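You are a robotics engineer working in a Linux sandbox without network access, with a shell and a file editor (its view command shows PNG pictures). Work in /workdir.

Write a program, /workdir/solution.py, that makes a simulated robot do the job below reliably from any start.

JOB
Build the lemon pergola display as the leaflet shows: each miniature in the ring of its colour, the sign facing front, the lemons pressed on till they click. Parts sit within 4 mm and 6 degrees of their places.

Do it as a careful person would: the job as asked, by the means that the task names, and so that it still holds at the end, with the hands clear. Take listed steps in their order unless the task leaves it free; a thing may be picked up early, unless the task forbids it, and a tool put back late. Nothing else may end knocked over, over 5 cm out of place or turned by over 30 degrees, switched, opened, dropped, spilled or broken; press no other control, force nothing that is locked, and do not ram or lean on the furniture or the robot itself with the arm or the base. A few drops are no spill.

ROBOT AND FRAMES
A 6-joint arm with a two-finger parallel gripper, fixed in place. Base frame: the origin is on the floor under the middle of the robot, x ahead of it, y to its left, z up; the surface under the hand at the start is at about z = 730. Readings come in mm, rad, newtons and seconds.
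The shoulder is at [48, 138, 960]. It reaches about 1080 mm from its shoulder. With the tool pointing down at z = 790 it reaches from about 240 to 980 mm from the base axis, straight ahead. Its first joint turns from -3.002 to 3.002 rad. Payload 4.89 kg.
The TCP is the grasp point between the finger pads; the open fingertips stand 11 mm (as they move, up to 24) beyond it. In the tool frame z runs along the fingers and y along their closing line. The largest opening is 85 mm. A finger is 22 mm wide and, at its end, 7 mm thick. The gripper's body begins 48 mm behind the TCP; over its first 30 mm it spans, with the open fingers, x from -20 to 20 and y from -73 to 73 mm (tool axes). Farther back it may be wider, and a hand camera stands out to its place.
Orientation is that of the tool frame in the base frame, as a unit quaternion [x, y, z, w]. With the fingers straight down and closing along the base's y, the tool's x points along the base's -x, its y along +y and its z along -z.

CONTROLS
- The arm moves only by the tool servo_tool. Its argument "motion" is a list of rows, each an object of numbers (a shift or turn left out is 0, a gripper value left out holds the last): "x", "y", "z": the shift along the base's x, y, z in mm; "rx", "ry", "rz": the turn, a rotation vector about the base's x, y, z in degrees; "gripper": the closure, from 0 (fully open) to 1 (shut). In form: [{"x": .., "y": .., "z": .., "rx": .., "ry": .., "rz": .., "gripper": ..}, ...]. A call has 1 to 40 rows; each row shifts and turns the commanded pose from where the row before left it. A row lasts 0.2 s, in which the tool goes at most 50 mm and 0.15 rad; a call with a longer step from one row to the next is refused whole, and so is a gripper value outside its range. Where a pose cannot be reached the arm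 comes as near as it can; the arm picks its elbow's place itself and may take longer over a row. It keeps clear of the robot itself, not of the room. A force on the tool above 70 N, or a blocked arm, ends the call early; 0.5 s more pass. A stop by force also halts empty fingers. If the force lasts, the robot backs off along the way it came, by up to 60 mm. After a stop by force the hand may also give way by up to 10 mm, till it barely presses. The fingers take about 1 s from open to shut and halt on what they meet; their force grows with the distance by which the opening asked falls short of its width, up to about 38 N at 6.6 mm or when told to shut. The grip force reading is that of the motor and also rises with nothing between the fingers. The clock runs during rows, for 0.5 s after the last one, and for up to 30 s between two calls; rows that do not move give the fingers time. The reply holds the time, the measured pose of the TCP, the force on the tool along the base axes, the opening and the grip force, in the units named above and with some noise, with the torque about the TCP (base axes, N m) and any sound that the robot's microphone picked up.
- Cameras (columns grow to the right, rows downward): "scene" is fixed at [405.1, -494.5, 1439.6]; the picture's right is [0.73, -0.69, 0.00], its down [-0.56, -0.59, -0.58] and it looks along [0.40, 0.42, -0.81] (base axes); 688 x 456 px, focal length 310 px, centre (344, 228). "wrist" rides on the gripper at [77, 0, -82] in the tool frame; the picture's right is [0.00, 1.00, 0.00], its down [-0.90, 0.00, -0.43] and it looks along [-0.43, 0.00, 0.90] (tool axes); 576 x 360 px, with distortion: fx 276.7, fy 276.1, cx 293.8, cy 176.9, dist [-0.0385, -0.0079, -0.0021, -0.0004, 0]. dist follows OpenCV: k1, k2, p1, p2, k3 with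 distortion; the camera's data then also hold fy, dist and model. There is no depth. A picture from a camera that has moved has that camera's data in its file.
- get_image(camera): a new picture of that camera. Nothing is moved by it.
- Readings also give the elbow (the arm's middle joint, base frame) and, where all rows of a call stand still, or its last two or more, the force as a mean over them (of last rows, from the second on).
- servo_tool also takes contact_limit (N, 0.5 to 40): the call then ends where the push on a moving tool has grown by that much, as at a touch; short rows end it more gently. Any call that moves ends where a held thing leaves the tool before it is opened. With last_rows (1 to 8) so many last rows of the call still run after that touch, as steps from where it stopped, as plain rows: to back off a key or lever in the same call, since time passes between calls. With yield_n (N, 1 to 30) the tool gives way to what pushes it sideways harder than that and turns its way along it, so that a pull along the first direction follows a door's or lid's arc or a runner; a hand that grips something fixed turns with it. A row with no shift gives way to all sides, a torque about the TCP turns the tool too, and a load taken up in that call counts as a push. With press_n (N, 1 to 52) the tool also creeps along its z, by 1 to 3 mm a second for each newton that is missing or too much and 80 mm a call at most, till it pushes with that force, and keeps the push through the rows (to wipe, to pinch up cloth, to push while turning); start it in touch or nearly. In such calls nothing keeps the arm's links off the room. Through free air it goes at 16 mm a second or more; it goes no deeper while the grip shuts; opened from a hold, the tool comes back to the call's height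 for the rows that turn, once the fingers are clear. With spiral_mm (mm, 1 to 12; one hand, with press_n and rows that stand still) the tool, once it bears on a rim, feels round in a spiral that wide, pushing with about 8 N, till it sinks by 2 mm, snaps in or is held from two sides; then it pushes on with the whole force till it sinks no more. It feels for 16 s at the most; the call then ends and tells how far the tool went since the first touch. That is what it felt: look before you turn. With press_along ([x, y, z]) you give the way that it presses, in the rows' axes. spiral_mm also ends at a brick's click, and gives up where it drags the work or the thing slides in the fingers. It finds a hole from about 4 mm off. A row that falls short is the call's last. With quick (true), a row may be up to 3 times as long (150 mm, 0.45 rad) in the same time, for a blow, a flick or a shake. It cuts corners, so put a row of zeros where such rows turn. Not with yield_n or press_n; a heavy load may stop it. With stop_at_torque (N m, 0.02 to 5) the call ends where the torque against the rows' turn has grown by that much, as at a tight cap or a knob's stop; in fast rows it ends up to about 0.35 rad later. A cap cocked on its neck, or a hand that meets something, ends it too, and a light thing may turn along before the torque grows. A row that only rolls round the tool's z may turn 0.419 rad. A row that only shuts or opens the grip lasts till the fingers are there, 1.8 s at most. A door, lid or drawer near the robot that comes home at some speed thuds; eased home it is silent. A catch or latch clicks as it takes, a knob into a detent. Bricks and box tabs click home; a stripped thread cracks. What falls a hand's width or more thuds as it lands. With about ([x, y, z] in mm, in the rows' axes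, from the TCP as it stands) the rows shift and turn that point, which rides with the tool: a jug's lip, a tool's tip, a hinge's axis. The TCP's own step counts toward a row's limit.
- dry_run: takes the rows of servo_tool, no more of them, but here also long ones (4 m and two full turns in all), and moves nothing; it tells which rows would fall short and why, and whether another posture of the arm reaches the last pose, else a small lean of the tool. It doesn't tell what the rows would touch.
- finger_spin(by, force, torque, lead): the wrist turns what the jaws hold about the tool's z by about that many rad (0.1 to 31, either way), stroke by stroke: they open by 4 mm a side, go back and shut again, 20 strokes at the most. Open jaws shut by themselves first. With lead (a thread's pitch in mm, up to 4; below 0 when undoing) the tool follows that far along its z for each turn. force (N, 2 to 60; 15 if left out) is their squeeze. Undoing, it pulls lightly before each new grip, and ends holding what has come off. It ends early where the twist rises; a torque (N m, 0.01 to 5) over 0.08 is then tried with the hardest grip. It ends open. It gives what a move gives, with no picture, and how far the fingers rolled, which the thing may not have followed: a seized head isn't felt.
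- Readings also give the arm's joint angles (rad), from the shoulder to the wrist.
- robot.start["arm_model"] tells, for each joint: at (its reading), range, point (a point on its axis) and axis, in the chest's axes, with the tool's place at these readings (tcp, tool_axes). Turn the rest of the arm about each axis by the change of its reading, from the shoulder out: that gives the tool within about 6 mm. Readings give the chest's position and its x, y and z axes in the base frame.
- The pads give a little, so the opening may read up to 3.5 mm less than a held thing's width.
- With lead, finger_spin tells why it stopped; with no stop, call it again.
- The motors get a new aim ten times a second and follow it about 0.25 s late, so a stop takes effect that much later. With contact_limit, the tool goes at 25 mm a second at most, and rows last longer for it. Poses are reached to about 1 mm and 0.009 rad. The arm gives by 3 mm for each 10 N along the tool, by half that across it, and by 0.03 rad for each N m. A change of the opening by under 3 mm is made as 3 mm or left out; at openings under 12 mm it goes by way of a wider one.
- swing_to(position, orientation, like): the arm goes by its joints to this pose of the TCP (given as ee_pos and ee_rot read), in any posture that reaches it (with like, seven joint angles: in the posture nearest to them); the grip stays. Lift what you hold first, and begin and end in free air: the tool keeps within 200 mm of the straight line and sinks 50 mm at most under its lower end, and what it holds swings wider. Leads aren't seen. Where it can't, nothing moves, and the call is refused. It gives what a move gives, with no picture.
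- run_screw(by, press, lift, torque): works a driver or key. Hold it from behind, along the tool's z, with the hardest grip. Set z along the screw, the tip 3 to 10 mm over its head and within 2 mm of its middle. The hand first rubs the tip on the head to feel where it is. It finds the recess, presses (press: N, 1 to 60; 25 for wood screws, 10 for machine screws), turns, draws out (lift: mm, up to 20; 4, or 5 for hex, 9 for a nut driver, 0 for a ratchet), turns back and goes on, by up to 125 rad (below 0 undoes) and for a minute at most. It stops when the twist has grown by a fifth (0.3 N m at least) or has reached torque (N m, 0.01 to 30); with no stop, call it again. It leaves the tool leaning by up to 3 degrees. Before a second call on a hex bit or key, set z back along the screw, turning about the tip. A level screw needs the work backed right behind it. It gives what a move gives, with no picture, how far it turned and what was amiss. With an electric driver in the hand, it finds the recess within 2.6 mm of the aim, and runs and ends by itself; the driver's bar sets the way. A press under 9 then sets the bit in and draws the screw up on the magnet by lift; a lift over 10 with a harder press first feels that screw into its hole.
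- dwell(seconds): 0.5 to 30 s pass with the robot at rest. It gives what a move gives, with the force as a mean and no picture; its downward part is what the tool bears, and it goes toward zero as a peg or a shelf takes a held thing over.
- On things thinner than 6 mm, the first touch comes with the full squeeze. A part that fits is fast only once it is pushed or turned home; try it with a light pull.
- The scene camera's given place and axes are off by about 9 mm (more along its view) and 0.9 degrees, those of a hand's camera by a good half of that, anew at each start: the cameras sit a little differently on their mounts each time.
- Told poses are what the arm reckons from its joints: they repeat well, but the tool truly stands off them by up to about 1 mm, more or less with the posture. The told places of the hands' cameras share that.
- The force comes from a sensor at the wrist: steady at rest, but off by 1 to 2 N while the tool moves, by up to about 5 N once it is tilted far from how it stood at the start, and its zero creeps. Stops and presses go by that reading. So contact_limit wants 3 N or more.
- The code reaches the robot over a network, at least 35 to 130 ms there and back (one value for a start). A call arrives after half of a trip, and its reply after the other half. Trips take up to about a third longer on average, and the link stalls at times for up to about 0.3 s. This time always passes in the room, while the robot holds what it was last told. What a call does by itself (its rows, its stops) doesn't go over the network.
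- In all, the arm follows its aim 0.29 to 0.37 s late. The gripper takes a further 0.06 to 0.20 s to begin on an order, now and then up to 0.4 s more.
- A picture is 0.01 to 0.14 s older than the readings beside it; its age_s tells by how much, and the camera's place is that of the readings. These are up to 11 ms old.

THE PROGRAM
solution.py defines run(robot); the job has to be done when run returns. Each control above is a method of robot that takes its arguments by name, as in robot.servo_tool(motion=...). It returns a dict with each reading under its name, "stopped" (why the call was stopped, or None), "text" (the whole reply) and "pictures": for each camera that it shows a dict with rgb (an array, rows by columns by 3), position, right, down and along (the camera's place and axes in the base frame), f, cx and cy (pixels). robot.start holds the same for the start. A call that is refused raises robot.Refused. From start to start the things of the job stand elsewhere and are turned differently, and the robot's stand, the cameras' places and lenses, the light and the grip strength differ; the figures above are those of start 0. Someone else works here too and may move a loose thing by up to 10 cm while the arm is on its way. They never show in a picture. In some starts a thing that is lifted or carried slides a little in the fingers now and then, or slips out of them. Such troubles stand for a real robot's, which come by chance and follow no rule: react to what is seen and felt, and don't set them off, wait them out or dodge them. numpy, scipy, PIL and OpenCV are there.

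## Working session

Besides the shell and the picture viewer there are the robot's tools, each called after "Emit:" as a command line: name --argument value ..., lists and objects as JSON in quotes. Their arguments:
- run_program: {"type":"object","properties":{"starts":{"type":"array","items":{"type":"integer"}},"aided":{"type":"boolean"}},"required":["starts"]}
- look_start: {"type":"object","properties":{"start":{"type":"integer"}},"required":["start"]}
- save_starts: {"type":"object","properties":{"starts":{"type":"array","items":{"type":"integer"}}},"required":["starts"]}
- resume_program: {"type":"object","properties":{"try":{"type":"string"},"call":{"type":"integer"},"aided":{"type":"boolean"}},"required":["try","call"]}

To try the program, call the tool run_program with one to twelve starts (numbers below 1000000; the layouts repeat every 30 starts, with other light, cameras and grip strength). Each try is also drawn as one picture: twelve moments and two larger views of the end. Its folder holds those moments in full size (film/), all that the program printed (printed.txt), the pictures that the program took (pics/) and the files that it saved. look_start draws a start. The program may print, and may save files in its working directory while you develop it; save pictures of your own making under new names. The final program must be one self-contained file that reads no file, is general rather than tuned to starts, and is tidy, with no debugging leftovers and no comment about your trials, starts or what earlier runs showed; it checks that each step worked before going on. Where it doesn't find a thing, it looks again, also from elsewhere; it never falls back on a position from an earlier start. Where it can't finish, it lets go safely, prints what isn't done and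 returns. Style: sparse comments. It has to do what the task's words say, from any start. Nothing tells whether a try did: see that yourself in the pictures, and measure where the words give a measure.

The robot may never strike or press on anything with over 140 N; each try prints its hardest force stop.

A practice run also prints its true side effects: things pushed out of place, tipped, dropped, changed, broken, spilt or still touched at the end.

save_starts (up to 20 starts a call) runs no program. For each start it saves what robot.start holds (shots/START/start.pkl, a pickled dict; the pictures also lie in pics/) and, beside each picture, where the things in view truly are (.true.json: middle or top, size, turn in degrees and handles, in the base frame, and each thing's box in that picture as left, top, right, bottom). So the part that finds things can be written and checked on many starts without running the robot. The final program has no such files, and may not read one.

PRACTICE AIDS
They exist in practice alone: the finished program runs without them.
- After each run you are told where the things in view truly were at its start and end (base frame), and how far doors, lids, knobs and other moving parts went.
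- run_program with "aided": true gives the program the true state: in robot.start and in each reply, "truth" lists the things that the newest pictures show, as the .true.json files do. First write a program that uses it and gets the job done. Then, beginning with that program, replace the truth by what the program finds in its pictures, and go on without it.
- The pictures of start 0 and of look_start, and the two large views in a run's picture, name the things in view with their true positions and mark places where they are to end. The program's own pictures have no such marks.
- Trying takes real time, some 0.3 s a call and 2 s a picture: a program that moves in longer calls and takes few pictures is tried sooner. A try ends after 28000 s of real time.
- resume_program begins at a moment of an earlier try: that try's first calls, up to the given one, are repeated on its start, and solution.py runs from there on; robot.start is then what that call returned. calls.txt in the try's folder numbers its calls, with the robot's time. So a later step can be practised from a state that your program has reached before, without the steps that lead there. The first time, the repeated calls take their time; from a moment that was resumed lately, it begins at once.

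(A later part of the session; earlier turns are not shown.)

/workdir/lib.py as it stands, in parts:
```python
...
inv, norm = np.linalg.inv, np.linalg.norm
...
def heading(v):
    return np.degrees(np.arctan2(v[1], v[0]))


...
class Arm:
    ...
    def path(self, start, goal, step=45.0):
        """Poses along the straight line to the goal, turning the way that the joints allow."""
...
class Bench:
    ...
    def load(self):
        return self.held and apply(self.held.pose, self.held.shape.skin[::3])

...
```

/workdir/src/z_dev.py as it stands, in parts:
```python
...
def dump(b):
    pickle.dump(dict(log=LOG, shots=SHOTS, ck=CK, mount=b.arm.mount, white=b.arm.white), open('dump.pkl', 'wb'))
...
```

```bash
cd /workdir && ls && wc -l src/*.py && cat mk.py && cat src/d_find.py
```

```text
cal0.py
dev.py
dev0.py
e1.py
e2.py
e3.py
ed.py
ex.py
ex.sh
exlib.py
exp1.py
exp2.py
exp3.py
exp4.py
exp5.py
lg.sh
lib.py
m1.py
m2.py
mk.py
p1.py
p2.py
p3.py
p4.py
p5.py
p6.py
par.sh
pics
runs
shots
show.py
sm.sh
solution.py
src
src_bak1
src_bak2
src_bak3
src_bak4
src_bak5
src_bak6
start0
t1.py
t10.py
t11.py
t12.py
t13.py
t14.py
t15.py
t16.py
t17.py
t18.py
t19.py
t2.py
t20.py
t21.py
t22.py
t23.py
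t24.py
t25.py
t26.py
t27.py
t28.py
t29.py
t3.py
t30.py
t31.py
t32.py
t33.py
t34.py
t35.py
t36.py
t37.py
t4.py
t40.py
t41.py
t42.py
t43.py
t44.py
t45.py
t46.py
t47.py
t48.py
t49.py
t5.py
t50.py
t51.py
t52.py
t53.py
t54.py
t55.py
t56.py
t57.py
t58.py
t59.py
t6.py
t7.py
t8.py
t9.py
tmp
tools.py
   157 src/a_base.py
   204 src/b_shapes.py
   256 src/c_view.py
   346 src/d_find.py
   169 src/e_arm.py
   137 src/f_plan.py
   250 src/g_bench.py
   602 src/h_build.py
    73 src/z_dev.py
  2194 total
"""mk.py [final | RUN CALL]"""
import sys,glob,re
lib=''.join(open(f).read() for f in sorted(glob.glob('/workdir/src/[a-y]_*.py')))
if sys.argv[1:]==['final']:
    out=''.join(l for l in lib.splitlines(True) if '# DEV' not in l)
else:
    res=(sys.argv[1],int(sys.argv[2]),int(sys.argv[-1])) if len(sys.argv)>2 else None
    out=lib+open('/workdir/src/z_dev.py').read()+f'RESUME = {res!r}\n'
compile(out,'solution.py','exec');open('/workdir/solution.py','w').write(out);print(len(out.splitlines()),'lines')
# ---------------------------------------------------------------- finding things

class Thing:
    """A shape at a pose; miniatures also have a colour."""

    def __init__(self, shape, pose, colour=None):
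        self.shape, self.pose, self.colour = shape, pose, colour

    @property
    def kind(self):
        return self.shape, self.colour

    @property
    def boxes(self):
        return moved(self.pose, self.shape.boxes)

    @property
    def middle(self):
        return apply(self.pose, self.shape.middle)

    def __str__(self):
        return f"{self.colour} {self.shape.name}" if self.colour else self.shape.name


def boxes_of(things):
    return [b for thing in things for b in thing.boxes]


class Ground:
    """A grid over a rectangle of the table, on which pictures are laid out flat."""

    def __init__(self, low, high, step):
        self.step, self.pixels = step, {}
        self.xy = np.stack(np.meshgrid(*[np.arange(a, b, step) for a, b in zip(low, high)], indexing="ij"), -1)

    def flat(self, view, image, z):
        if (view, z) not in self.pixels:
            self.pixels[view, z] = view.project(np.dstack([self.xy, np.full(self.xy.shape[:2], z)])).astype(np.float32)
        return sample(image, self.pixels[view, z])

    def blend(self, views, image_of, z, sharpness=4, least=1e-6):
        """The mean of the views' images on the plane at z; near and steep views count most."""
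        total, weight = 0, least
        for view in views:
            height = view.eye[2] - z
            w = (300 * height / (((self.xy - view.eye[:2]) ** 2).sum(2) + height ** 2)) ** sharpness
            w = (w * self.flat(view, view.free, z)).astype(np.float32)[..., None]
            total, weight = total + w * np.atleast_3d(self.flat(view, image_of(view), z)), weight + w
        return np.squeeze(total / weight)

    def votes(self, views, tint, z):
        return self.blend(views, lambda view: view.tint(tint), z, 1, 0.3)

    def disc(self, outer, inner=-1.0):
        n = int(outer / self.step) + 1
        r = np.hypot(*np.mgrid[-n:n + 1, -n:n + 1]) * self.step
        kernel = ((r <= outer) & (r > inner)).astype(np.float32)
        return kernel / kernel.sum()

    def peaks(self, merit, apart, count, least):
        tops = np.argwhere((merit == ndimage.maximum_filter(merit, int(2 * apart / self.step) + 1)) & (merit > least))
        return sorted(map(tuple, tops), key=lambda top: -merit[top])[:count]

    def spots(self, image, radius, count, least, z):
        """The places of round bright spots."""
        merit = (cv2.filter2D(image, -1, self.disc(radius))
                 - 0.5 * cv2.filter2D(image, -1, self.disc(2.8 * radius, 2 * radius)))
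        return [shift(*self.xy[top], z) for top in self.peaks(merit, 1.2 * radius, count, least)]

    def patches(self, image, inner, outer, yaws, count, apart, z):
        """The poses at which the rectangle inner is brighter than the rest of the rectangle outer."""
        n = int(np.hypot(*np.abs(outer).reshape(2, 2).max(1)) / self.step) + 2
        grid = np.moveaxis(np.mgrid[-n:n + 1, -n:n + 1], 0, -1) * self.step
        best, best_yaw = np.zeros(image.shape), np.zeros(image.shape)
        for yaw in yaws:
            x, y = np.moveaxis(grid @ turn(Z, yaw)[:2, :2], -1, 0)
            a, b = (np.clip(np.min([x - r[0], r[1] - x, y - r[2], r[3] - y], 0) / self.step + 0.5, 0, 1)
                    for r in (inner, outer))
            merit = cv2.filter2D(image.astype(np.float32), -1, a / a.sum() - (b - a) / (b - a).sum())
            best_yaw[merit > best] = yaw
            best = np.maximum(best, merit)
        return [shift(*self.xy[top], z) @ turn(Z, best_yaw[top]) for top in self.peaks(best, apart, count, 1e-3)]


def nearest_views(views, shape, T, count=4, blockers=()):
    points = apply(T, shape.skin[::len(shape.skin) // 30 + 1])
    merits = [view.sees(points, blockers).mean() / norm(view.eye - points.mean(0)) for view in views]
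    return [views[k] for k in np.argsort(merits)[::-1][:count] if merits[k] > 0]


def find_plinth(view, z):
    """The plinth's pose in one view, from its row of rings, its holes and its slot."""
    ground = Ground(view.eye[:2] - [350, 600], view.eye[:2] + [600, 600], 2.0)
    pale = ground.flat(view, view.smooth.min(2), z)
    shown = cv2.erode(ground.flat(view, view.free, z), np.ones((5, 5)))

    def darker(inner, outer):
        return np.clip(cv2.filter2D(pale, -1, outer) / (cv2.filter2D(pale, -1, inner) + 5) - 1, -0.3, 0.6) * shown

    ring = np.minimum(darker(ground.disc(20.6, 16), ground.disc(27, 22)), darker(ground.disc(20.6, 16), ground.disc(12)))
    spot = darker(ground.disc(5), ground.disc(14, 9))
    ring, spot = cv2.dilate(ring, np.ones((3, 3))), cv2.dilate(spot, np.ones((5, 5)))
    marks = [(ring, p, 2) for p in RINGS] + [(spot, p, 1) for p in HOLES]
    marks += [(spot, (x, SLOT_Y), 1) for x in (-50, -25, 0, 25, 50)]
    best = (-np.inf, None)
    for yaw in range(0, 360, 3):
        R = turn(Z, yaw)
        merit = sum(weight * np.roll(image, -np.rint(R[:2, :2] @ p / ground.step).astype(int), (0, 1))
                    for image, p, weight in marks)
        if merit.max() > best[0]:
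            best = merit.max(), shift(*ground.xy[np.unravel_index(merit.argmax(), merit.shape)], z) @ R
    return fit(PLINTH, best[1], [view], (6, 6, 6, 0.01, 0.01, 0.05), scan=8)


def find_plinth_again(views, plinth, blockers):
    """The pose of a plinth that may have been shifted, with parts on it; blockers are given in its frame."""
    ground = Ground(plinth[:2, 3] - 330, plinth[:2, 3] + 330, 3.0)
    pale, yaw = ground.blend(views, lambda view: view.log.min(2), plinth[2, 3]), round(heading(plinth[:, 0]))
    seeds = ground.patches(pale, (-130, 130, -80, 80), (-145, 145, -95, 95), range(yaw - 44, yaw + 45, 2), 3, 20, plinth[2, 3])
    fits = [fit(PLINTH, T, nearest_views(views, PLINTH, T), (8, 8, 0.3, 0, 0, 0.04), 10, moved(T, blockers))
            for T in [plinth] + seeds]
    T, merit = max(fits, key=lambda f: f[1])
    if merit < 0.4:
        raise Trouble("the plinth is not to be seen")
    return T


def find_table(views, ground, image, near, z):
    """The table, from its front and side edges in the image of the ground."""
    across, along = (norm(np.gradient(image, axis=k), axis=2) for k in (0, 1))
    x = ground.xy[:, 0, 0]
    front = x[(np.quantile(across[:, 70:-70], 0.3, axis=1) * (x < near[0])).argmax()]
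    sides = np.quantile(along[(x > front + 10) & (x < front + 400)], 0.3, axis=0)
    middle = ground.xy[0, (sides[:-300] + sides[300:]).argmax() + 150, 1]
    return Thing(TABLE, fit(TABLE, shift(front, middle, z), views, (6, 6, 0.1, 0, 0, 0.01), scan=8)[0])


def find_fixtures(views, near, z, earlier=()):
    """The table, the leaflet and the two trays, for the bench around the point near."""
    ground = Ground(near[:2] - [400, 800], near[:2] + [520, 800], 4.0)
    image = ground.blend(views, lambda view: view.log, z)
    table = earlier[0] if earlier else find_table(views, ground, image, near, z)
    front, middle = table.pose[:2, 3]
    top = (ground.xy[..., 0] > front) & (np.abs(ground.xy[..., 1] - middle) < 595)
    back = top & (ground.xy[..., 0] > front + 300) & (norm(ground.xy - near[:2], axis=2) > 160)

    def best(shape, seeds):
        seeds = [(T, 28, 0) for T in seeds] + [(thing.pose, 0, 0.15) for thing in earlier if thing.shape is shape]
        fits = [(*fit(shape, T, nearest_views(views, shape, T), (14, 14, 0.1, 0, 0, 0.04), scan), trust)
                for T, scan, trust in seeds]
        T, merit, _ = max(fits, key=lambda f: f[1] + f[2], default=(None, 0, 0))
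        if merit < 0.3:
            raise Trouble(f"the {shape.name} is not to be seen")
        return Thing(shape, T)

    pale, warm = image.min(2), image[..., 0] - image[..., 2]
    edges = ground.patches(back * np.maximum(pale - np.median(pale[back]), 0), (-208, 208, 8, 24), (-232, 232, -16, 24),
                           range(-130, -49, 2), 10, 16, z)
    boards = ground.patches(top * np.clip(warm - np.median(warm[top]), 0, 0.25), (-142, 142, -148, 148),
                            (-165, 165, -170, 170), range(0, 180, 5), 3, 120, z)
    boards = [T @ turn(Z, a) for T in boards for a in range(0, 360, 90)]
    return table, best(LEAFLET, edges), best(RACK_TRAY, boards), best(RAIL_TRAY, boards)


def resting(shape, place, R, boxes, steepest=0.3):
    """The pose of a shape turned by R with its middle over place, let down onto the boxes along place's x."""
    points = apply(R, shape.skin - shape.middle)
    along = np.linspace(-0.9, 0.9, 41) * points[:, 0].max() * (0.3 if shape is LEMON else 1)
    levels = np.arange(-1, 45, 2.0)
    probes = apply(place, [(x, 0, z) for x in along for z in levels])
    heights = ((distances(boxes, probes) < 0).reshape(len(along), -1) * (levels + 1)).max(1)
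    slopes = np.linspace(-steepest, steepest, 61) * (shape is not LEMON)
    centres = (heights - slopes[:, None] * along).max(1)
    k = (centres + np.abs(slopes)).argmin()
    return place @ shift(z=centres[k] - points[:, 2].min()) @ turn(Y, -np.degrees(slopes[k])) @ R @ shift(*-shape.middle)


def merit_of(thing, views, blockers):
    """How well the views bear out a thing: its outline's support, weighed by its colours."""
    shape, T = thing.shape, thing.pose
    bonus = sum(weight * tinted(views, T, blockers, *mark) for weight, *mark in shape.marks)
    patches = [SIGN_BACK, PRINTED_LEMONS] if shape is SIGN and prone(thing) else [(shape.tint or thing.colour, shape.core)]
    colour = max(tinted(views, T, blockers, *patch) for patch in patches)
    return (support(shape, T, views, blockers)[0] + bonus) * np.clip(2 * colour - 0.5, 0.1, 1)


def merit_needed(thing, fixtures):
    """The least merit of a true find. The floor, the trays' rails and the things at the back look like parts, too."""
    shape, inland = thing.shape, thing.middle[0] - fixtures[0].pose[0, 3]
    needed = shape.likely + np.interp(inland - 12 * (shape is SIGN), (-6, -2, 8, 440, 560), (1, 0.1, 0, 0, 0.2))
    if shape is RAFTER and (distances(fixtures[3].boxes[1:], apply(thing.pose, shape.core)) < 16).mean() > 0.7:
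        needed += 0.2
    return needed + 0.12 * (shape is SIGN and prone(thing))


def prone(thing):
    return thing.shape not in (BEAM, RAFTER) and thing.pose[2, 2] < 0.9


def refit(thing, views, blockers=(), scan=0.0, doubt=1.0):
    """The thing moved onto the views' edges; doubt scales how far it may go."""
    shape = thing.shape
    if prone(thing):
        slack = np.r_[6, 6, 6, 0.15, 0.1, 0.1 * (shape is SIGN)] * doubt
    else:
        slack = np.r_[6, 6, 2 if shape is SIGN else 6, shape.wobble] * doubt
    T = fit(shape, thing.pose, views, slack, scan, blockers, placed(thing.pose, thing.middle))[0]
    return Thing(shape, T, thing.colour)


def jogged(thing, moves):
    """The thing after each of the moves, which are given in its own axes about its middle."""
    about = thing.pose @ shift(*thing.shape.middle)
    return [Thing(thing.shape, about @ move @ shift(*-thing.shape.middle), thing.colour) for move in moves]


def identify(guesses, views, blockers, scan, thorough=False):
    """The best of several guesses at one thing, fitted, and its merit."""
    def best_of(things):
        return max(things, key=lambda thing: merit_of(thing, views, blockers))

    def bettered(thing, moves, reach=0.0):
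        return best_of([thing] + [refit(other, views, blockers, reach) for other in jogged(thing, moves)])

    best = best_of(refit(guess, views, blockers, scan) for guess in guesses)
    shape = best.shape
    if shape is SIGN or (thorough and (isinstance(shape, Block) or (shape is POST and prone(best)))):
        # Long parallel edges are easily taken for one another.
        along, up = (Z, X) if shape is POST else (X, Z)
        if thorough:
            best = refit(best_of(jogged(best, [shift(*d * along) for d in range(-60, 61, 2)])), views, blockers)
        best = bettered(best, [shift(*y * Y + z * up) for y in range(-8, 9, 4) for z in (-7, -2, 2, 7)])
    best = bettered(best, shape.flips, 3.0)
    if shape is SIGN:
        both = jogged(best, [np.eye(4), turn(Y, 180)])
        leaves = [tinted(views, thing.pose, blockers, *PRINTED_LEAVES) for thing in both]
        best = both[int(leaves[1] > leaves[0] + 0.3)]
    if thorough and shape is LEMON:
        # A lemon may lean on an edge at any angle.
        for size in (25, 10):
            best = bettered(best, [turn(X, a) @ turn(Y, b) for a, b in product((-size, 0, size), repeat=2)], 4.0)
    return best, merit_of(best, views, blockers)


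def ways_to_rest(shape, place, boxes):
    """The poses in which a lemon or a flat-faced part may lie at a place."""
    if shape is LEMON:
        return [place @ shift(z=TRAY_HEIGHT)] + [resting(shape, place @ turn(Z, yaw), turn(Y, 90), boxes)
                                                 for yaw in range(0, 360, 30)]
    rolls = {BEAM: (0, 30, -30), RAFTER: (0, 90), SIGN: (90, 72, 108, -90, -72, -108)}.get(shape, ())
    turns = [turn(X, roll) for roll in rolls] + [turn(Z, 180) @ turn(X, roll) for roll in rolls if roll < -45]
    poses = [resting(shape, place, R, boxes, steepest) for R in turns for steepest in (0.02, 0.3)]
    return poses[::2] + [T for level, T in zip(poses[::2], poses[1::2]) if angle(T[:3, 0], level[:3, 0]) > 2]


def guesses_for(shape, colour, ground, views, fixtures, plinth, raised):
    """Where parts of a kind may be: for each spot, the ways in which one could rest there.

    raised is how far above the usual heights to look.
    """
    table_z, boxes = fixtures[0].pose[2, 3], boxes_of([*fixtures[2:], plinth])
    z, upright, lying = table_z + raised, np.eye(4), turn(Y, 90)

    def bars(tint, length, width):
        ridges = []
        for height in (12, 28 - raised / 2):
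            dark = -ground.blend(views, lambda view: view.log[..., 2], z + height)
            ridge = cv2.morphologyEx(dark, cv2.MORPH_TOPHAT, (ground.disc(22) > 0).astype(np.uint8))
            ridges.append(np.minimum(ridge, 0.8) * ground.votes(views, tint, z + height))
        x, y = length / 2, width / 2 + raised / 7
        seeds = ground.patches(np.sqrt(np.mean(ridges, 0)), (-x, x, -y, y), (-x - 30, x + 30, -y - 4, y + 4),
                               range(0, 180, 2), 16, 8, table_z)
        # Two bars side by side make a single ridge.
        return seeds + [T @ shift(y=aside) for T in seeds[:8] for aside in (-12, 12) if not raised]

    def spots(tint, heights, radius, count, least):
        return ground.spots(np.min([ground.votes(views, tint, z + h) for h in heights], 0), radius, count, least, table_z)

    if shape is BOTTLE:
        for T in spots(colour, [106], 7, 2, 0.3):
            yield [resting(shape, T, upright, boxes)]
        for T in spots(colour, [19], 7, 3, 0.4):
            yield [resting(shape, T @ turn(Z, yaw) @ shift(x=-44), lying, boxes) for yaw in range(0, 360, 15)]
    elif shape is POST:
        for T in spots("dark", [55, 100, 145], 5, 7, 0.2):
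            yield [T @ shift(z=TRAY_HEIGHT)]
        for T in bars("brown", 156, 14):
            yield [resting(shape, T @ turn(Z, yaw) @ shift(x=15), lying, boxes) for yaw in (0, 180)]
    elif shape is LEMON:
        for T in spots("yellow", [21], 12, 9, 0.3):
            yield ways_to_rest(shape, T, boxes)
    elif shape is SIGN:
        yield [fixtures[3].pose @ HOLDER]
        for T in ground.patches(ground.votes(views, "clay", z + 46), (-65, 65, -3, 3), (-85, 85, -9, 9),
                                range(0, 180, 3), 3, 10, table_z):
            yield [resting(shape, T, upright, boxes)]
        for tint in ("clay", "white"):
            for T in ground.patches(ground.votes(views, tint, z + 10), (-62, 62, -19, 19), (-75, 75, -31, 31),
                                    range(0, 180, 4), 3, 25, table_z):
                yield ways_to_rest(shape, T, boxes)
    else:
        for T in bars(shape.tint, shape.size[0], 22 if shape is BEAM else 17):
            yield ways_to_rest(shape, T, boxes)


def overlaps(thing, boxes):
    """Whether a thing stands in the boxes by more than the doubt in its place."""
    core = apply(thing.pose, thing.shape.middle + 0.6 * (thing.shape.skin - thing.shape.middle))
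    return (distances(boxes, core) < (-4 if thing.shape is SIGN and prone(thing) else 0)).mean() > 0.08


def find_parts(wanted, views, fixtures, built, earlier=(), misses=()):
    """Looks for the wanted parts, given as (shape, colour); gives those that it finds.

    earlier: where parts were seen before; misses: finds that a near look did not bear out.
    """
    def refuted(thing):
        return sum(t.shape is thing.shape and norm(t.middle - thing.middle) < 15 for t in misses)

    def guesses():
        yield from ((thing.kind, [thing.pose]) for thing in earlier)
        for kind, raised in product(dict.fromkeys(wanted), (0, 22)):
            if sought[kind]:
                yield from ((kind, poses) for poses in guesses_for(*kind, ground, views, fixtures, built[0], raised))

    table = fixtures[0].pose[:3, 3]
    ground = Ground(table[:2] - [30, 600], table[:2] + [640, 600], 2.0)
    sought, known, trays = Counter(wanted), boxes_of(built), boxes_of(fixtures[2:])
    candidates = [(-0.05, thing) for thing in earlier if not refuted(thing)]
    for (shape, colour), poses in guesses():
        if sought[shape, colour] and distances(known, apply(poses[0], shape.middle)[None])[0] > 1:
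            near = nearest_views(views, shape, poses[0], 4, known)
            thing, merit = identify([Thing(shape, T, colour) for T in poses], near, known + trays, 9.0)
            margin = merit - merit_needed(thing, fixtures)
            thing.merit = merit  # DEV
            if margin > -0.08:
                candidates.append((margin - 0.15 * refuted(thing), thing))
            if margin > 0.2 and not refuted(thing) and not overlaps(thing, known + boxes_of(fixtures)):
                known = known + thing.boxes
                sought[shape, colour] -= 1
    found, sought = [], Counter(wanted)
    for _, thing in sorted(candidates, key=lambda c: -c[0]):
        if sought[thing.kind] and not overlaps(thing, boxes_of([*fixtures, *built, *found])):
            found.append(thing)
            sought[thing.kind] -= 1
    return found
```

```bash
cd /workdir && cat src/g_bench.py && cat dev.py
```

```text
# ---------------------------------------------------------------- moving and looking

# Spots to look at from high above, counted from the plinth, and how far to lean.
SWEEP = [(-40, -200, 12), (-40, -370, 12), (150, -380, 28), (150, -200, 28), (170, 30, 32), (140, 230, 28),
         (140, 420, 28), (-60, 420, 12), (-60, 230, 12)]
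BACK_SWEEP = [(280, 440, 42), (260, 220, 40), (260, 0, 40), (280, -220, 40), (280, -400, 42)]


class Bench:
    """What is known of the bench, and the ways to move and look about on it."""

    def __init__(self, robot):
        self.arm = Arm(robot)
        self.fixtures, self.loose, self.sites, self.misses, self.snags = (), [], [], [], []
        self.plinth = self.held = self.hold = self.origin = self.view = None
        self.sweeps, self.failed = 0, Counter()

    def built(self):
        return [self.plinth] + [site.part for site in self.sites if site.part]

    def standing(self, *without):
        """The boxes of all things on the table."""
        return boxes_of(t for t in [*self.fixtures[1:], *self.built(), *self.loose] if t not in without)

    def obstacles(self, *without):
        table, leaflet = self.fixtures[:2]
        room = table.boxes + moved(table.pose, ROOM) + moved(shift(*self.arm.kin.base), STAND)
        return self.standing(*without) + room + [(B, half + 8) for B, half in leaflet.boxes]

    def clearance(self, T, opening, boxes, load=None):
        """The room around the arm, the hand and its load at a pose; below zero where it can't be taken."""
        q = self.arm.kin.solve(T)
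        if q is None:
            return -99.0
        centres, radii = self.arm.kin.spheres(q)
        body = apply(T, hand_skin(85)[2][0][::7])
        room = min((distances(boxes, centres) - radii).min() - 10,
                   (norm(body[:, None] - centres[:9], axis=2) - radii[:9]).min() + 10)
        for points, margin in hand_skin(round(opening)) + ([] if load is None else [(load, 0)]):
            if room > 0:
                room = min(room, gap(boxes, apply(T, points)) - margin)
        return room

    def load(self):
        return self.held and apply(self.held.pose, self.held.shape.skin[::3])

    def raised(self, T, z):
        """The pose lifted to z, and drawn in towards the shoulder as far as the reach needs."""
        T = placed(T, np.r_[T[:2, 3], max(z, T[2, 3])])
        inward = unit((self.arm.kin.base - T[:3, 3]) * [1, 1, 0])
        poses = (shift(*inward * d) @ T for d in range(0, 330, 15))
        return next((P for P in poses if self.arm.kin.solve(shift(*-8 * inward) @ P) is not None), T)

    def routes(self, start, goal):
        """Ways to try, as lists of stops: straight, over the top, and with a swing aside at either end."""
        def aside(T, way):
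            pan, inward = [(0, 0), (12, 0), (0, 0.1), (-12, 0)][way]
            P = shift(*base) @ turn(Z, pan) @ shift(*-base - inward * (T[:3, 3] - base) * [1, 1, 0]) @ T
            return self.raised(P, T[2, 3] + 30) if way else T

        top, base = max(start[2, 3], goal[2, 3]), self.arm.kin.base
        if norm((goal - start)[:2, 3]) > 200:
            tallest = max([apply(t.pose, t.shape.skin)[:, 2].max() for t in self.loose], default=0)
            hang = 25 if self.held is None else start[2, 3] - apply(start, self.load())[:, 2].min()
            top = max(top, tallest + hang + 20)
        if top < min(start[2, 3], goal[2, 3]) + 60 or norm((goal - start)[:2, 3]) <= 200:
            yield [goal]
        for asides in [(0, 0), (0, 1), (1, 0), (1, 1), (2, 0), (0, 2), (3, 0), (0, 3)]:
            out, back = map(aside, (start, goal), asides)
            for z in top + np.array([0, 40, 90, 150, 220]):
                a, b = self.raised(out, z), self.raised(back, z)
                yield [out, a, b, back, goal]
                inner = self.raised(placed(downward(), self.plinth.pose[:3, 3] * [0.6, 1, 1]), z)
                yield [out, a, inner, b, back, goal]

    def travel(self, goal, opening=None):
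        """Takes the hand to a pose by a way that is clear of everything known."""
        start, boxes, load = self.arm.aim, self.obstacles(), self.load()
        width = max(self.arm.opening, opening or 0)
        ends = [(T, self.clearance(T, width, boxes, load)) for T in (start, goal)]
        if ends[1][1] < -4:
            raise Trouble("there is no room for the hand")
        legs = {}

        def spare(poses):
            """How much of the room that it should have a way keeps."""
            joints = [self.arm.kin.solve(T) for T in poses]
            if any(q is None for q in joints[1:]):
                return 0
            if np.abs(np.diff([q for q in joints if q is not None], axis=0)).max(initial=0) > 0.7:
                return 0
            least = 1
            for T in poses[1:]:
                need = min([22] + [min(room - 2, 5) + 0.12 * (norm((T - E)[:2, 3]) + 80 * norm(rotvec(T @ inv(E))))
                                   for E, room in ends])
                least = min(least, 1 - (need - self.clearance(T, width, boxes, load)) / max(need, 1))
                if least < 0.3:
                    break
            return least

        def leg(a, b):
            key = a.tobytes() + b.tobytes()
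            if key not in legs:
                poses = self.arm.path(a, b, 30 if self.held else 40)
                legs[key] = spare([a] + poses), poses + [b] * 2
            return legs[key]

        for care in (1, 0.6, 0.3):
            for stops in self.routes(start, goal):
                pairs = [(a, b) for a, b in zip([start] + stops, stops) if not np.allclose(a, b, atol=1e-3)]
                if all(leg(a, b)[0] >= care for a, b in pairs):
                    if care < 1: note('tight way', care)  # DEV
                    if not self.arm.send([T for a, b in pairs for T in leg(a, b)[1]][:-2], opening):
                        raise Trouble(f"the arm was stopped on its way ({self.arm.reply['stopped']})")
                    return
        raise Trouble("there is no clear way for the arm")

    def look(self):
        self.view = self.arm.look()
        return self.view

    def look_at(self, thing, earlier=(), distance=190):
        """Takes a near picture of a thing, from another side than the earlier views."""
        shape, target = thing.shape, thing.middle
        points = apply(thing.pose, shape.skin[::len(shape.skin) // 25 + 1])
        corners = apply(thing.pose, shape.middle + skin([(np.eye(4), shape.size / 2 + 6)], 999))
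        now, boxes, blockers = self.arm.kin.solve(self.arm.aim), self.obstacles(), self.standing(thing)
        side = unit(np.cross(Z, thing.pose[:3, 0]))
        # Only its face tells which way up a sign has been stood.
        unread = shape is SIGN and abs(thing.pose[2, 2]) > 0.9 and target[0] < self.fixtures[0].pose[0, 3] + 50
        camera, options = inv(self.view.tool) @ self.view.pose, []
        for yaw, pitch, aside, far in product(range(0, 360, 30), (-15, 5, 25, 45), (0, -0.5, 0.5), (1, 1.3, 1.7)):
            R = downward(yaw, pitch)
            sight = (R @ camera)[:3, :3] @ unit(np.array([aside, -0.12, 1]))
            T = placed(R, target - far * distance * sight - apply(R, camera[:3, 3]))
            q = self.arm.kin.solve(T)
            if q is not None:
                apart = min([angle(sight, target - view.eye) for view in earlier], default=90)
                facing = sight @ thing.pose[:3, 1] if unread else abs(sight @ side)
                edge_on = 6 * max(0, 0.5 - facing) if isinstance(shape, Block) else 0
                options.append((0.25 * np.abs(q - now).max() if now is not None else 0, max(0, 45 - apart) / 12,
                                1.5 * far, abs(angle(sight, -Z) - 33) / 25, 0.3 * abs(aside), edge_on, T))
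        best = (np.inf, None)
        for *costs, T in sorted(options, key=lambda o: sum(o[:-1])):
            if sum(costs) >= best[0]:
                break
            view = self.view.moved_to(T)
            cost = sum(costs) + 4 * (1 - view.sees(points, blockers).mean()) + 3 * (1 - view.sees(corners).mean())
            if cost < best[0] and self.clearance(T, 85, boxes) > 25:
                best = cost, T
        if best[1] is None:
            raise Trouble(f"the {thing} can't be looked at")
        self.travel(best[1], 85)
        return self.look()

    def aim_at(self, target, height, lean, yaw=0):
        """A pose that looks at the target from a height, leaning more where the reach is short."""
        for more in range(0, 41, 4):
            way = yaw if more == 0 else heading(target - self.arm.kin.base) * min(1, more / 12)
            T = camera_pose(target, height / np.cos(np.radians(lean + more)), way, lean + more)
            if self.arm.kin.solve(shift(x=10) @ T) is not None:
                return T
        return None

    def fly(self, T):
        if self.fixtures:
            self.travel(T, 85)
        elif not self.arm.go(T, opening=85):
            raise Trouble("the arm was stopped on its way")

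    def sweep(self, centre, offsets):
        """Pictures of the whole bench, from high above it."""
        views = []
        for dx, dy, lean in offsets:
            T = self.aim_at(centre + [dx, dy, 0], 335, lean)
            if T is not None and (not self.fixtures or self.clearance(T, 85, self.obstacles()) > 20):
                self.fly(T)
                views.append(self.look())
        return views

    def settle_in(self):
        """Finds the plinth, calibrates the camera on it, and looks over the bench."""
        ahead = np.array([690.0, -60.0, TABLE_Z])
        for dx, dy in ((0, 0), (-60, -150), (-60, 150), (100, 0)):
            self.fly(self.aim_at(ahead + [dx, dy, 0], 420, 20))
            views = [self.look()]
            T, merit = find_plinth(views[0], TABLE_Z + PLINTH_HEIGHT)
            if merit > 0.55:
                break
        else:
            raise Trouble("the plinth is not to be seen")
        for distance, yaw, lean in ((230, 0, 8), (260, 0, 45), (220, -75, 20), (220, 75, 20)):
            P = camera_pose(T[:3, 3], distance, yaw, lean)
            if self.arm.kin.solve(P) is not None:
                self.fly(P)
                views.append(self.look())
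        self.arm.mount, T = calibrate(views, T, self.arm.mount)
        self.arm.white = np.median([sample(v.rgb, v.project(apply(T, [line((-80, 50, 0), (80, 50, 0))[0]])))[0]
                                    for v in views[1:]], (0, 1))
        self.fly(placed(downward(), np.r_[T[:2, 3] - [80, 0], T[2, 3] + 240]))
        views += self.sweep(T[:3, 3] - PLINTH_HEIGHT * Z, SWEEP)
        shown = [v for v in views if support(PLINTH, T, [v])[1] > 100]
        self.arm.mount, T = calibrate(shown, T, self.arm.mount)
        for view in views:
            view.adjust(self.arm.mount, self.arm.white)
        self.plinth = Thing(PLINTH, T)
        self.sites = sites_in_order(ring_colours(views[1:5], T))
        self.fixtures = find_fixtures(views, T[:3, 3], T[2, 3] - PLINTH_HEIGHT)
        self.search(views)
        note('settled', self.arm.mount[:3, 3], T[:3, 3], heading(T[:, 0]), len(self.loose), [s.colour for s in self.sites[:5]])  # DEV

    def wanted(self):
        return [site.kind for site in self.sites if not site.part]

    def search(self, views):
        """Finds the loose parts in the views, and looks further back on the bench where some are missing."""
        self.loose = find_parts(self.wanted(), views, self.fixtures, self.built(), self.loose, self.misses)
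        if len(self.loose) < len(self.wanted()):
            views += self.sweep(apply(self.fixtures[0].pose, (190, 0, 0)), BACK_SWEEP)
            self.loose = find_parts(self.wanted(), views, self.fixtures, self.built(), self.loose, self.misses)

    def survey(self):
        """Looks over the whole bench again, since things are not where they were."""
        table, old = self.fixtures[0].pose, self.plinth.pose
        self.sweeps += 1
        jog = np.array([(0, 0, 0), (30, 45, 8), (-30, -25, -5)][self.sweeps % 3])
        views = self.sweep(apply(table, (190, 0, 0)), np.array([(0, 0, 8), (0, -90, 16)] + SWEEP + [(0, 90, 16)]) + jog)
        self.shift_display(find_plinth_again(views, old, moved(inv(old), boxes_of(self.built()[1:]))))
        with suppress(Trouble):
            self.fixtures = find_fixtures(views, self.plinth.pose[:3, 3], table[2, 3], self.fixtures)
        self.search(views)
        note('surveyed', len(self.loose), len(self.wanted()), (self.plinth.pose - old)[:3, 3], things=self.loose, views=views)  # DEV

    def shift_display(self, plinth):
        change = plinth @ inv(self.plinth.pose)
        for thing in self.built():
            thing.pose = change @ thing.pose


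def ring_colours(views, plinth):
    """The colour of each ring on the plinth."""
    misses = []
    for x, y in RINGS:
        points = apply(plinth, circle(x, y, 0, 19, 24)[0])
        pixels = np.vstack([sample(v.log, v.project(points)[None])[0][v.sees(points)] for v in views])
        hue = cv2.cvtColor(np.exp(np.median(pixels, 0))[None, None], cv2.COLOR_RGB2HSV)[0, 0, 0]
        misses.append([abs((hue - TINTS[colour][0] + 180) % 360 - 180) for colour in COLOURS])
    return [COLOURS[k] for k in linear_sum_assignment(np.square(misses))[1]]


import glob,pickle,json,time
from tools import montage,load
LIB=''.join(open(f).read() for f in sorted(glob.glob('/workdir/src/[a-y]_*.py')))
open('/workdir/lib.py','w').write(LIB)
from lib import *
np.set_printoptions(suppress=True,precision=2,linewidth=200)
def oldviews(run,mount):
    out=[]
    for s in pickle.load(open(f'/workdir/runs/{run}/shots.pkl','rb')):
        if 'wrist' not in s['pictures']: continue
        r=s['state'];T=placed(twist(np.r_[0,0,0,Rotation.from_quat(r['ee_rot']).as_rotvec()]),r['ee_pos'])
        out.append(View(s['pictures']['wrist'],T,r['gripper_width'],mount,220.))
    return out
def draw(view,items=(),k=2,mask=False,blockers=(),gamma=1):
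    im=cv2.resize((255*(view.rgb/255.)**gamma).astype(np.uint8),None,fx=k,fy=k,interpolation=cv2.INTER_CUBIC)
    if mask:
        m=cv2.resize(view.free,None,fx=k,fy=k)>.5
        im[m!=ndimage.binary_erosion(m,border_value=1)]=(255,0,255)
    cols=[(0,255,0),(255,0,255),(0,255,255),(255,0,0),(0,0,255),(255,255,0)]
    for i,(sh,T) in enumerate(items):
        P,_=outline_in(view,sh,T,blockers)
        for u in view.project(apply(T,P)): cv2.circle(im,tuple(int(round(c*16)) for c in (u+.5)*k-.5),12 if k<3 else 18,cols[i%6],-1,cv2.LINE_AA,4)
    return im
def crop(view,items,pt,size=100,k=4,**kw):
    im=draw(view,items,k,**kw);u=((view.project(np.array(pt,float))+.5)*k).astype(int);s=size*k//2
    im=np.pad(im,((s+400,s+400),(s+400,s+400),(0,0)));u=np.clip(u,-400,[576*k+400,360*k+400])+400
    return im[u[1]:u[1]+2*s,u[0]:u[0]+2*s]
def survey(s,run='006'):
    S=pickle.load(open(f'/workdir/runs/{run}_start{s}/shots.pkl','rb'))
    M,P=pickle.load(open(f'/workdir/runs/{run}_start{s}/cal.pkl','rb'))
    vs=oldviews(f'{run}_start{s}',M)
    w=np.median(sample(vs[1].rgb,vs[1].project(apply(P,np.array([[[x,y,0] for x in range(-80,81,10) for y in (-35,45,60)]]))))[0],0)
    for v in vs: v.adjust(M,w)
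    truth={}
    for x in S:
        for t in x.get('truth',[]): truth[(t['name'],tuple(t['centre']))]=t
    return vs,P,list(truth.values())
def rect(v,T,w,h,res,step=10,gamma=.8):
    x,y=np.meshgrid(np.arange(-w,w,res),np.arange(h,-h,-res))
    im=sample(v.rgb,v.project(apply(T,np.stack([x,y,0*x],-1))),cv2.INTER_CUBIC);im=(255*(im/255.)**gamma).astype(np.uint8);o=im.copy()
    for x in np.arange(-(w//step)*step,w,step): cv2.line(o,(int(round((x+w)/res)),0),(int(round((x+w)/res)),im.shape[0]),(255,0,255) if x%(5*step)==0 else (0,255,255),1)
    for y in np.arange(-(h//step)*step,h,step): cv2.line(o,(0,int(round((h-y)/res))),(im.shape[1],int(round((h-y)/res))),(255,0,255) if y%(5*step)==0 else (0,255,255),1)
    return cv2.addWeighted(im,.7,o,.3,0)
SH={s.name:s for s in (PLINTH,BEAM,RAFTER,SIGN,BOTTLE,POST,LEMON,TABLE,LEAFLET,RACK_TRAY,RAIL_TRAY,DISPLAY)}
def things(s): return [Thing(SH[n],T,c) for n,T,c in pickle.load(open(f'/workdir/tmp/F{s}.pkl','rb'))]
import lib as _lib
def _note(*a,**k): pass
_lib.note=_note
class Run:
    def __init__(s,name):
        s.dir=(glob.glob(f'/workdir/runs/{name}*')or[name])[0];s.d=pickle.load(open(s.dir+'/dump.pkl','rb'));s.log=s.d['log'];s.cache={}
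    def view(s,c):
        if c not in s.cache:
            p,T,w=s.d['shots'][c];f=sorted(glob.glob(f'{s.dir}/pics/*_wrist.png'),key=lambda f:int(f.split('/')[-1].split('_')[0]))
            ks=sorted(s.d['shots']);im=cv2.imread(f[len(f)-len(ks)+ks.index(c)]) if f else np.full((360,576,3),128,np.uint8)
            s.cache[c]=View(dict(p,rgb=np.ascontiguousarray(im[...,::-1])),T,w,s.d['mount'],s.d['white']);s.cache[c].call=c
        return s.cache[c]
    def entries(s,key,name=None,lo=0,hi=1e9):
        for text,ths,calls in s.log:
            if key in text and lo<=int(text.split()[0])<=hi and (name is None or ths[0][0]==name): yield text,[Thing(SH[n],T,c) for n,T,c in ths],[s.view(c) for c in calls]
    def builder(s,call):
        c=s.d['ck'][call];b=Builder.__new__(Builder);b.arm=Arm.__new__(Arm);b.arm.kin=Kinematics.__new__(Kinematics);b.arm.kin.__dict__.update(c['model'])
        u=lambda t:t and Thing(SH[t[0]],t[1],t[2])
        b.fixtures=tuple(map(u,c['fixtures']));b.loose=list(map(u,c['loose']));b.plinth=u(c['plinth']);b.sites=sites_in_order(c['colours'])
        for x,p in zip(b.sites,c['parts']): x.part=u(p)
        b.arm.aim=b.arm.pose=c['aim'];b.arm.opening=85;b.held=None;b.failed=Counter();b.misses=[];b.snags=[];b.view=s.view(max(k for k in s.d['shots'] if k<=call+1));return b
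```

```bash
cd /workdir && cat > t60.py <<'E'
from dev import *
import os
for d in sorted(glob.glob('runs/0[2-4]*')):
    if not os.path.exists(d+'/dump.pkl'): continue
    try: D=pickle.load(open(d+'/dump.pkl','rb'))
    except Exception as e: continue
    out=[];last=None
    for k in sorted(D.get('ck',{})):
        f=D['ck'][k]['fixtures']
        rel=inv(f[0][1])@f[1][1]
        cur=(round(rel[0,3]),round(rel[1,3]),round(heading(rel[:,0])))
        if cur!=last: out.append((k,cur))
        last=cur
    print(d[5:],out)
E
python3 t60.py; grep -n "LEAFLET\|^ROOM\|^STAND\|^TABLE" -A2 src/b_shapes.py | head -40
```

```text
020_start2 [(29, (458, 32, -96))]
020_start3 [(29, (455, -59, -100)), (201, (455, -58, -100)), (345, (455, -59, -100))]
020_start4 [(29, (455, 1, -87)), (531, (556, 27, -85))]
020_start7 [(29, (426, 31, -95)), (179, (426, 30, -95)), (234, (426, 31, -95))]
020_start8 [(29, (470, -17, -87)), (109, (470, -18, -87)), (379, (470, -17, -87))]
021_start0 [(29, (455, -21, -86)), (270, (455, -22, -86))]
021_start1 [(29, (440, 68, -83)), (688, (447, 5, -83))]
021_start3 [(29, (455, -58, -100))]
021_start5 [(29, (434, 27, -91)), (303, (434, 26, -91)), (574, (434, 27, -91))]
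021_start7 [(29, (425, 31, -95)), (201, (426, 31, -95)), (244, (425, 31, -95)), (287, (426, 32, -95)), (461, (425, 31, -95))]
022_start0 [(29, (455, -21, -86)), (683, (455, -22, -86)), (731, (455, -21, -86)), (781, (455, -22, -86))]
022_start1 [(29, (447, 5, -83))]
022_start6 [(29, (429, -20, -82)), (418, (429, -21, -82)), (457, (429, -20, -82)), (513, (429, -16, -82)), (541, (429, -20, -82))]
022_start7 [(29, (426, 31, -95))]
022_start9 [(29, (455, -74, -83))]
024_start6 [(543, (429, -20, -82)), (627, (429, -21, -82)), (741, (429, -20, -82))]
025_start10 [(29, (469, -9, -81)), (549, (469, -10, -81))]
025_start11 [(29, (615, 0, -92))]
025_start12 [(29, (455, 4, -104))]
025_start13 [(29, (454, -35, -85))]
025_start14 [(29, (471, -8, -83))]
026_start10 []
027_start11 [(29, (530, 231, -118)), (352, (446, 8, -92)), (383, (445, 3, -92))]
027_start13 [(29, (454, -35, -85))]
027_start14 [(29, (471, -8, -83))]
027_start15 [(29, (440, 4, -95))]
027_start16 [(35, (423, -33, -95)), (337, (428, 23, -95)), (372, (428, 19, -95)), (621, (285, 397, -90)), (679, (592, 65, -95)), (705, (428, 19, -95)), (731, (513, 16, -94)), (761, (592, 59, -95))]
027_start17 [(29, (426, 9, -87)), (346, (428, -39, -87)), (400, (427, -40, -87)), (542, (428, -39, -87)), (692, (429, -40, -87)), (769, (428, -40, -87)), (797, (428, -39, -87)), (825, (429, -40, -87))]
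028_start16 [(31, (433, 82, -95))]
028_start17 [(29, (426, 9, -87)), (316, (428, -40, -87)), (403, (428, -39, -87)), (434, (427, -41, -87)), (462, (428, -40, -87)), (490, (429, -40, -87))]
028_start18 [(29, (437, 26, -99)), (362, (437, 26, -98)), (393, (437, 25, -98))]
028_start19 [(29, (461, -22, -84))]
028_start20 [(29, (435, -56, -106))]
028_start21 [(29, (460, -53, -95))]
029_start17 []
030_start17 []
031_start19 []
032_start22 [(29, (461, -29, -85)), (330, (462, -28, -86)), (408, (462, -28, -85)), (436, (463, -28, -85)), (492, (462, -28, -85)), (520, (462, -29, -85))]
032_start23 [(29, (431, -8, -86))]
032_start24 [(29, (417, -97, -87))]
032_start25 [(29, (423, 1, -86)), (63, (423, 5, -86)), (522, (573, 13, -85)), (560, (571, 4, -86)), (594, (423, 5, -86)), (618, (571, 13, -86)), (656, (576, 5, -84)), (690, (424, 4, -86))]
032_start26 [(39, (442, -116, -86)), (515, (443, -117, -86)), (616, (442, -116, -85)), (690, (442, -117, -86)), (724, (442, -116, -85)), (792, (442, -117, -86))]
032_start27 [(29, (468, -30, -94))]
034_start26 []
035_start22 [(304, (461, -29, -85))]
036_start25 [(31, (423, 1, -86)), (87, (423, 5, -86)), (258, (423, 2, -86)), (296, (423, 1, -86)), (334, (424, 5, -86)), (372, (573, 13, -84)), (410, (423, 1, -86)), (451, (423, 5, -86))]
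037_start23 [(196, (431, -8, -86))]
038_start23 [(198, (431, -8, -86))]
039_start23 [(228, (431, -8, -86))]
040_start23 []
041_start23 []
042_start23 []
043_start23 [(228, (431, -8, -86))]
044_start25 [(260, (423, 2, -86)), (302, (423, 5, -86)), (349, (423, 2, -86)), (396, (423, 4, -86)), (443, (423, 5, -86)), (490, (423, 3, -86)), (537, (423, 4, -86)), (584, (424, 4, -86))]
045_start25 [(260, (423, 2, -86)), (302, (423, 4, -86)), (340, (423, 3, -86)), (383, (423, 5, -86)), (426, (424, 4, -86)), (471, (417, -331, -92))]
90:TABLE_Z, PLINTH_HEIGHT, TRAY_HEIGHT = 730.0, 28.0, 8.0
91-RINGS = [(x, 5.0) for x in (-86, -43, 0, 43, 86)]
92-HOLES = [(x, y) for y in (-55.0, 55.0) for x in (-110.0, 110.0)]
--
157:TABLE = Block("table", [box(0, 780, -600, 600, -60, 0)], lid(0, 780, -600, 600, 0, 30))
158:ROOM = [box(-1200, 900, -800, -595, -800, 1400), box(740, 900, -800, 1400, -800, 1400),
159-        box(-1200, -98, -800, -480, -800, 1400), box(0, 780, 600, 1400, -60, 60)]
160-# The robot's stand and foot, counted from its shoulder.
161:STAND = [box(-400, 130, -200, 200, -960, -162), box(-80, 80, -80, 80, -162, 0)]
162-SLANT = shift(z=5) @ turn(X, -30)
163:LEAFLET = Block("leaflet", moved(SLANT, [box(-210, 210, 0, 10, 0, 305)]) + [box(-210, 210, 10, 170, 0, 10)],
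164-                [line(*apply(SLANT, ends), 12) for ends in ([(-210, 0, 0), (210, 0, 0)], [(-210, 0, 0), (-210, 0, 200)],
165-                                                            [(210, 0, 0), (210, 0, 200)])])
```

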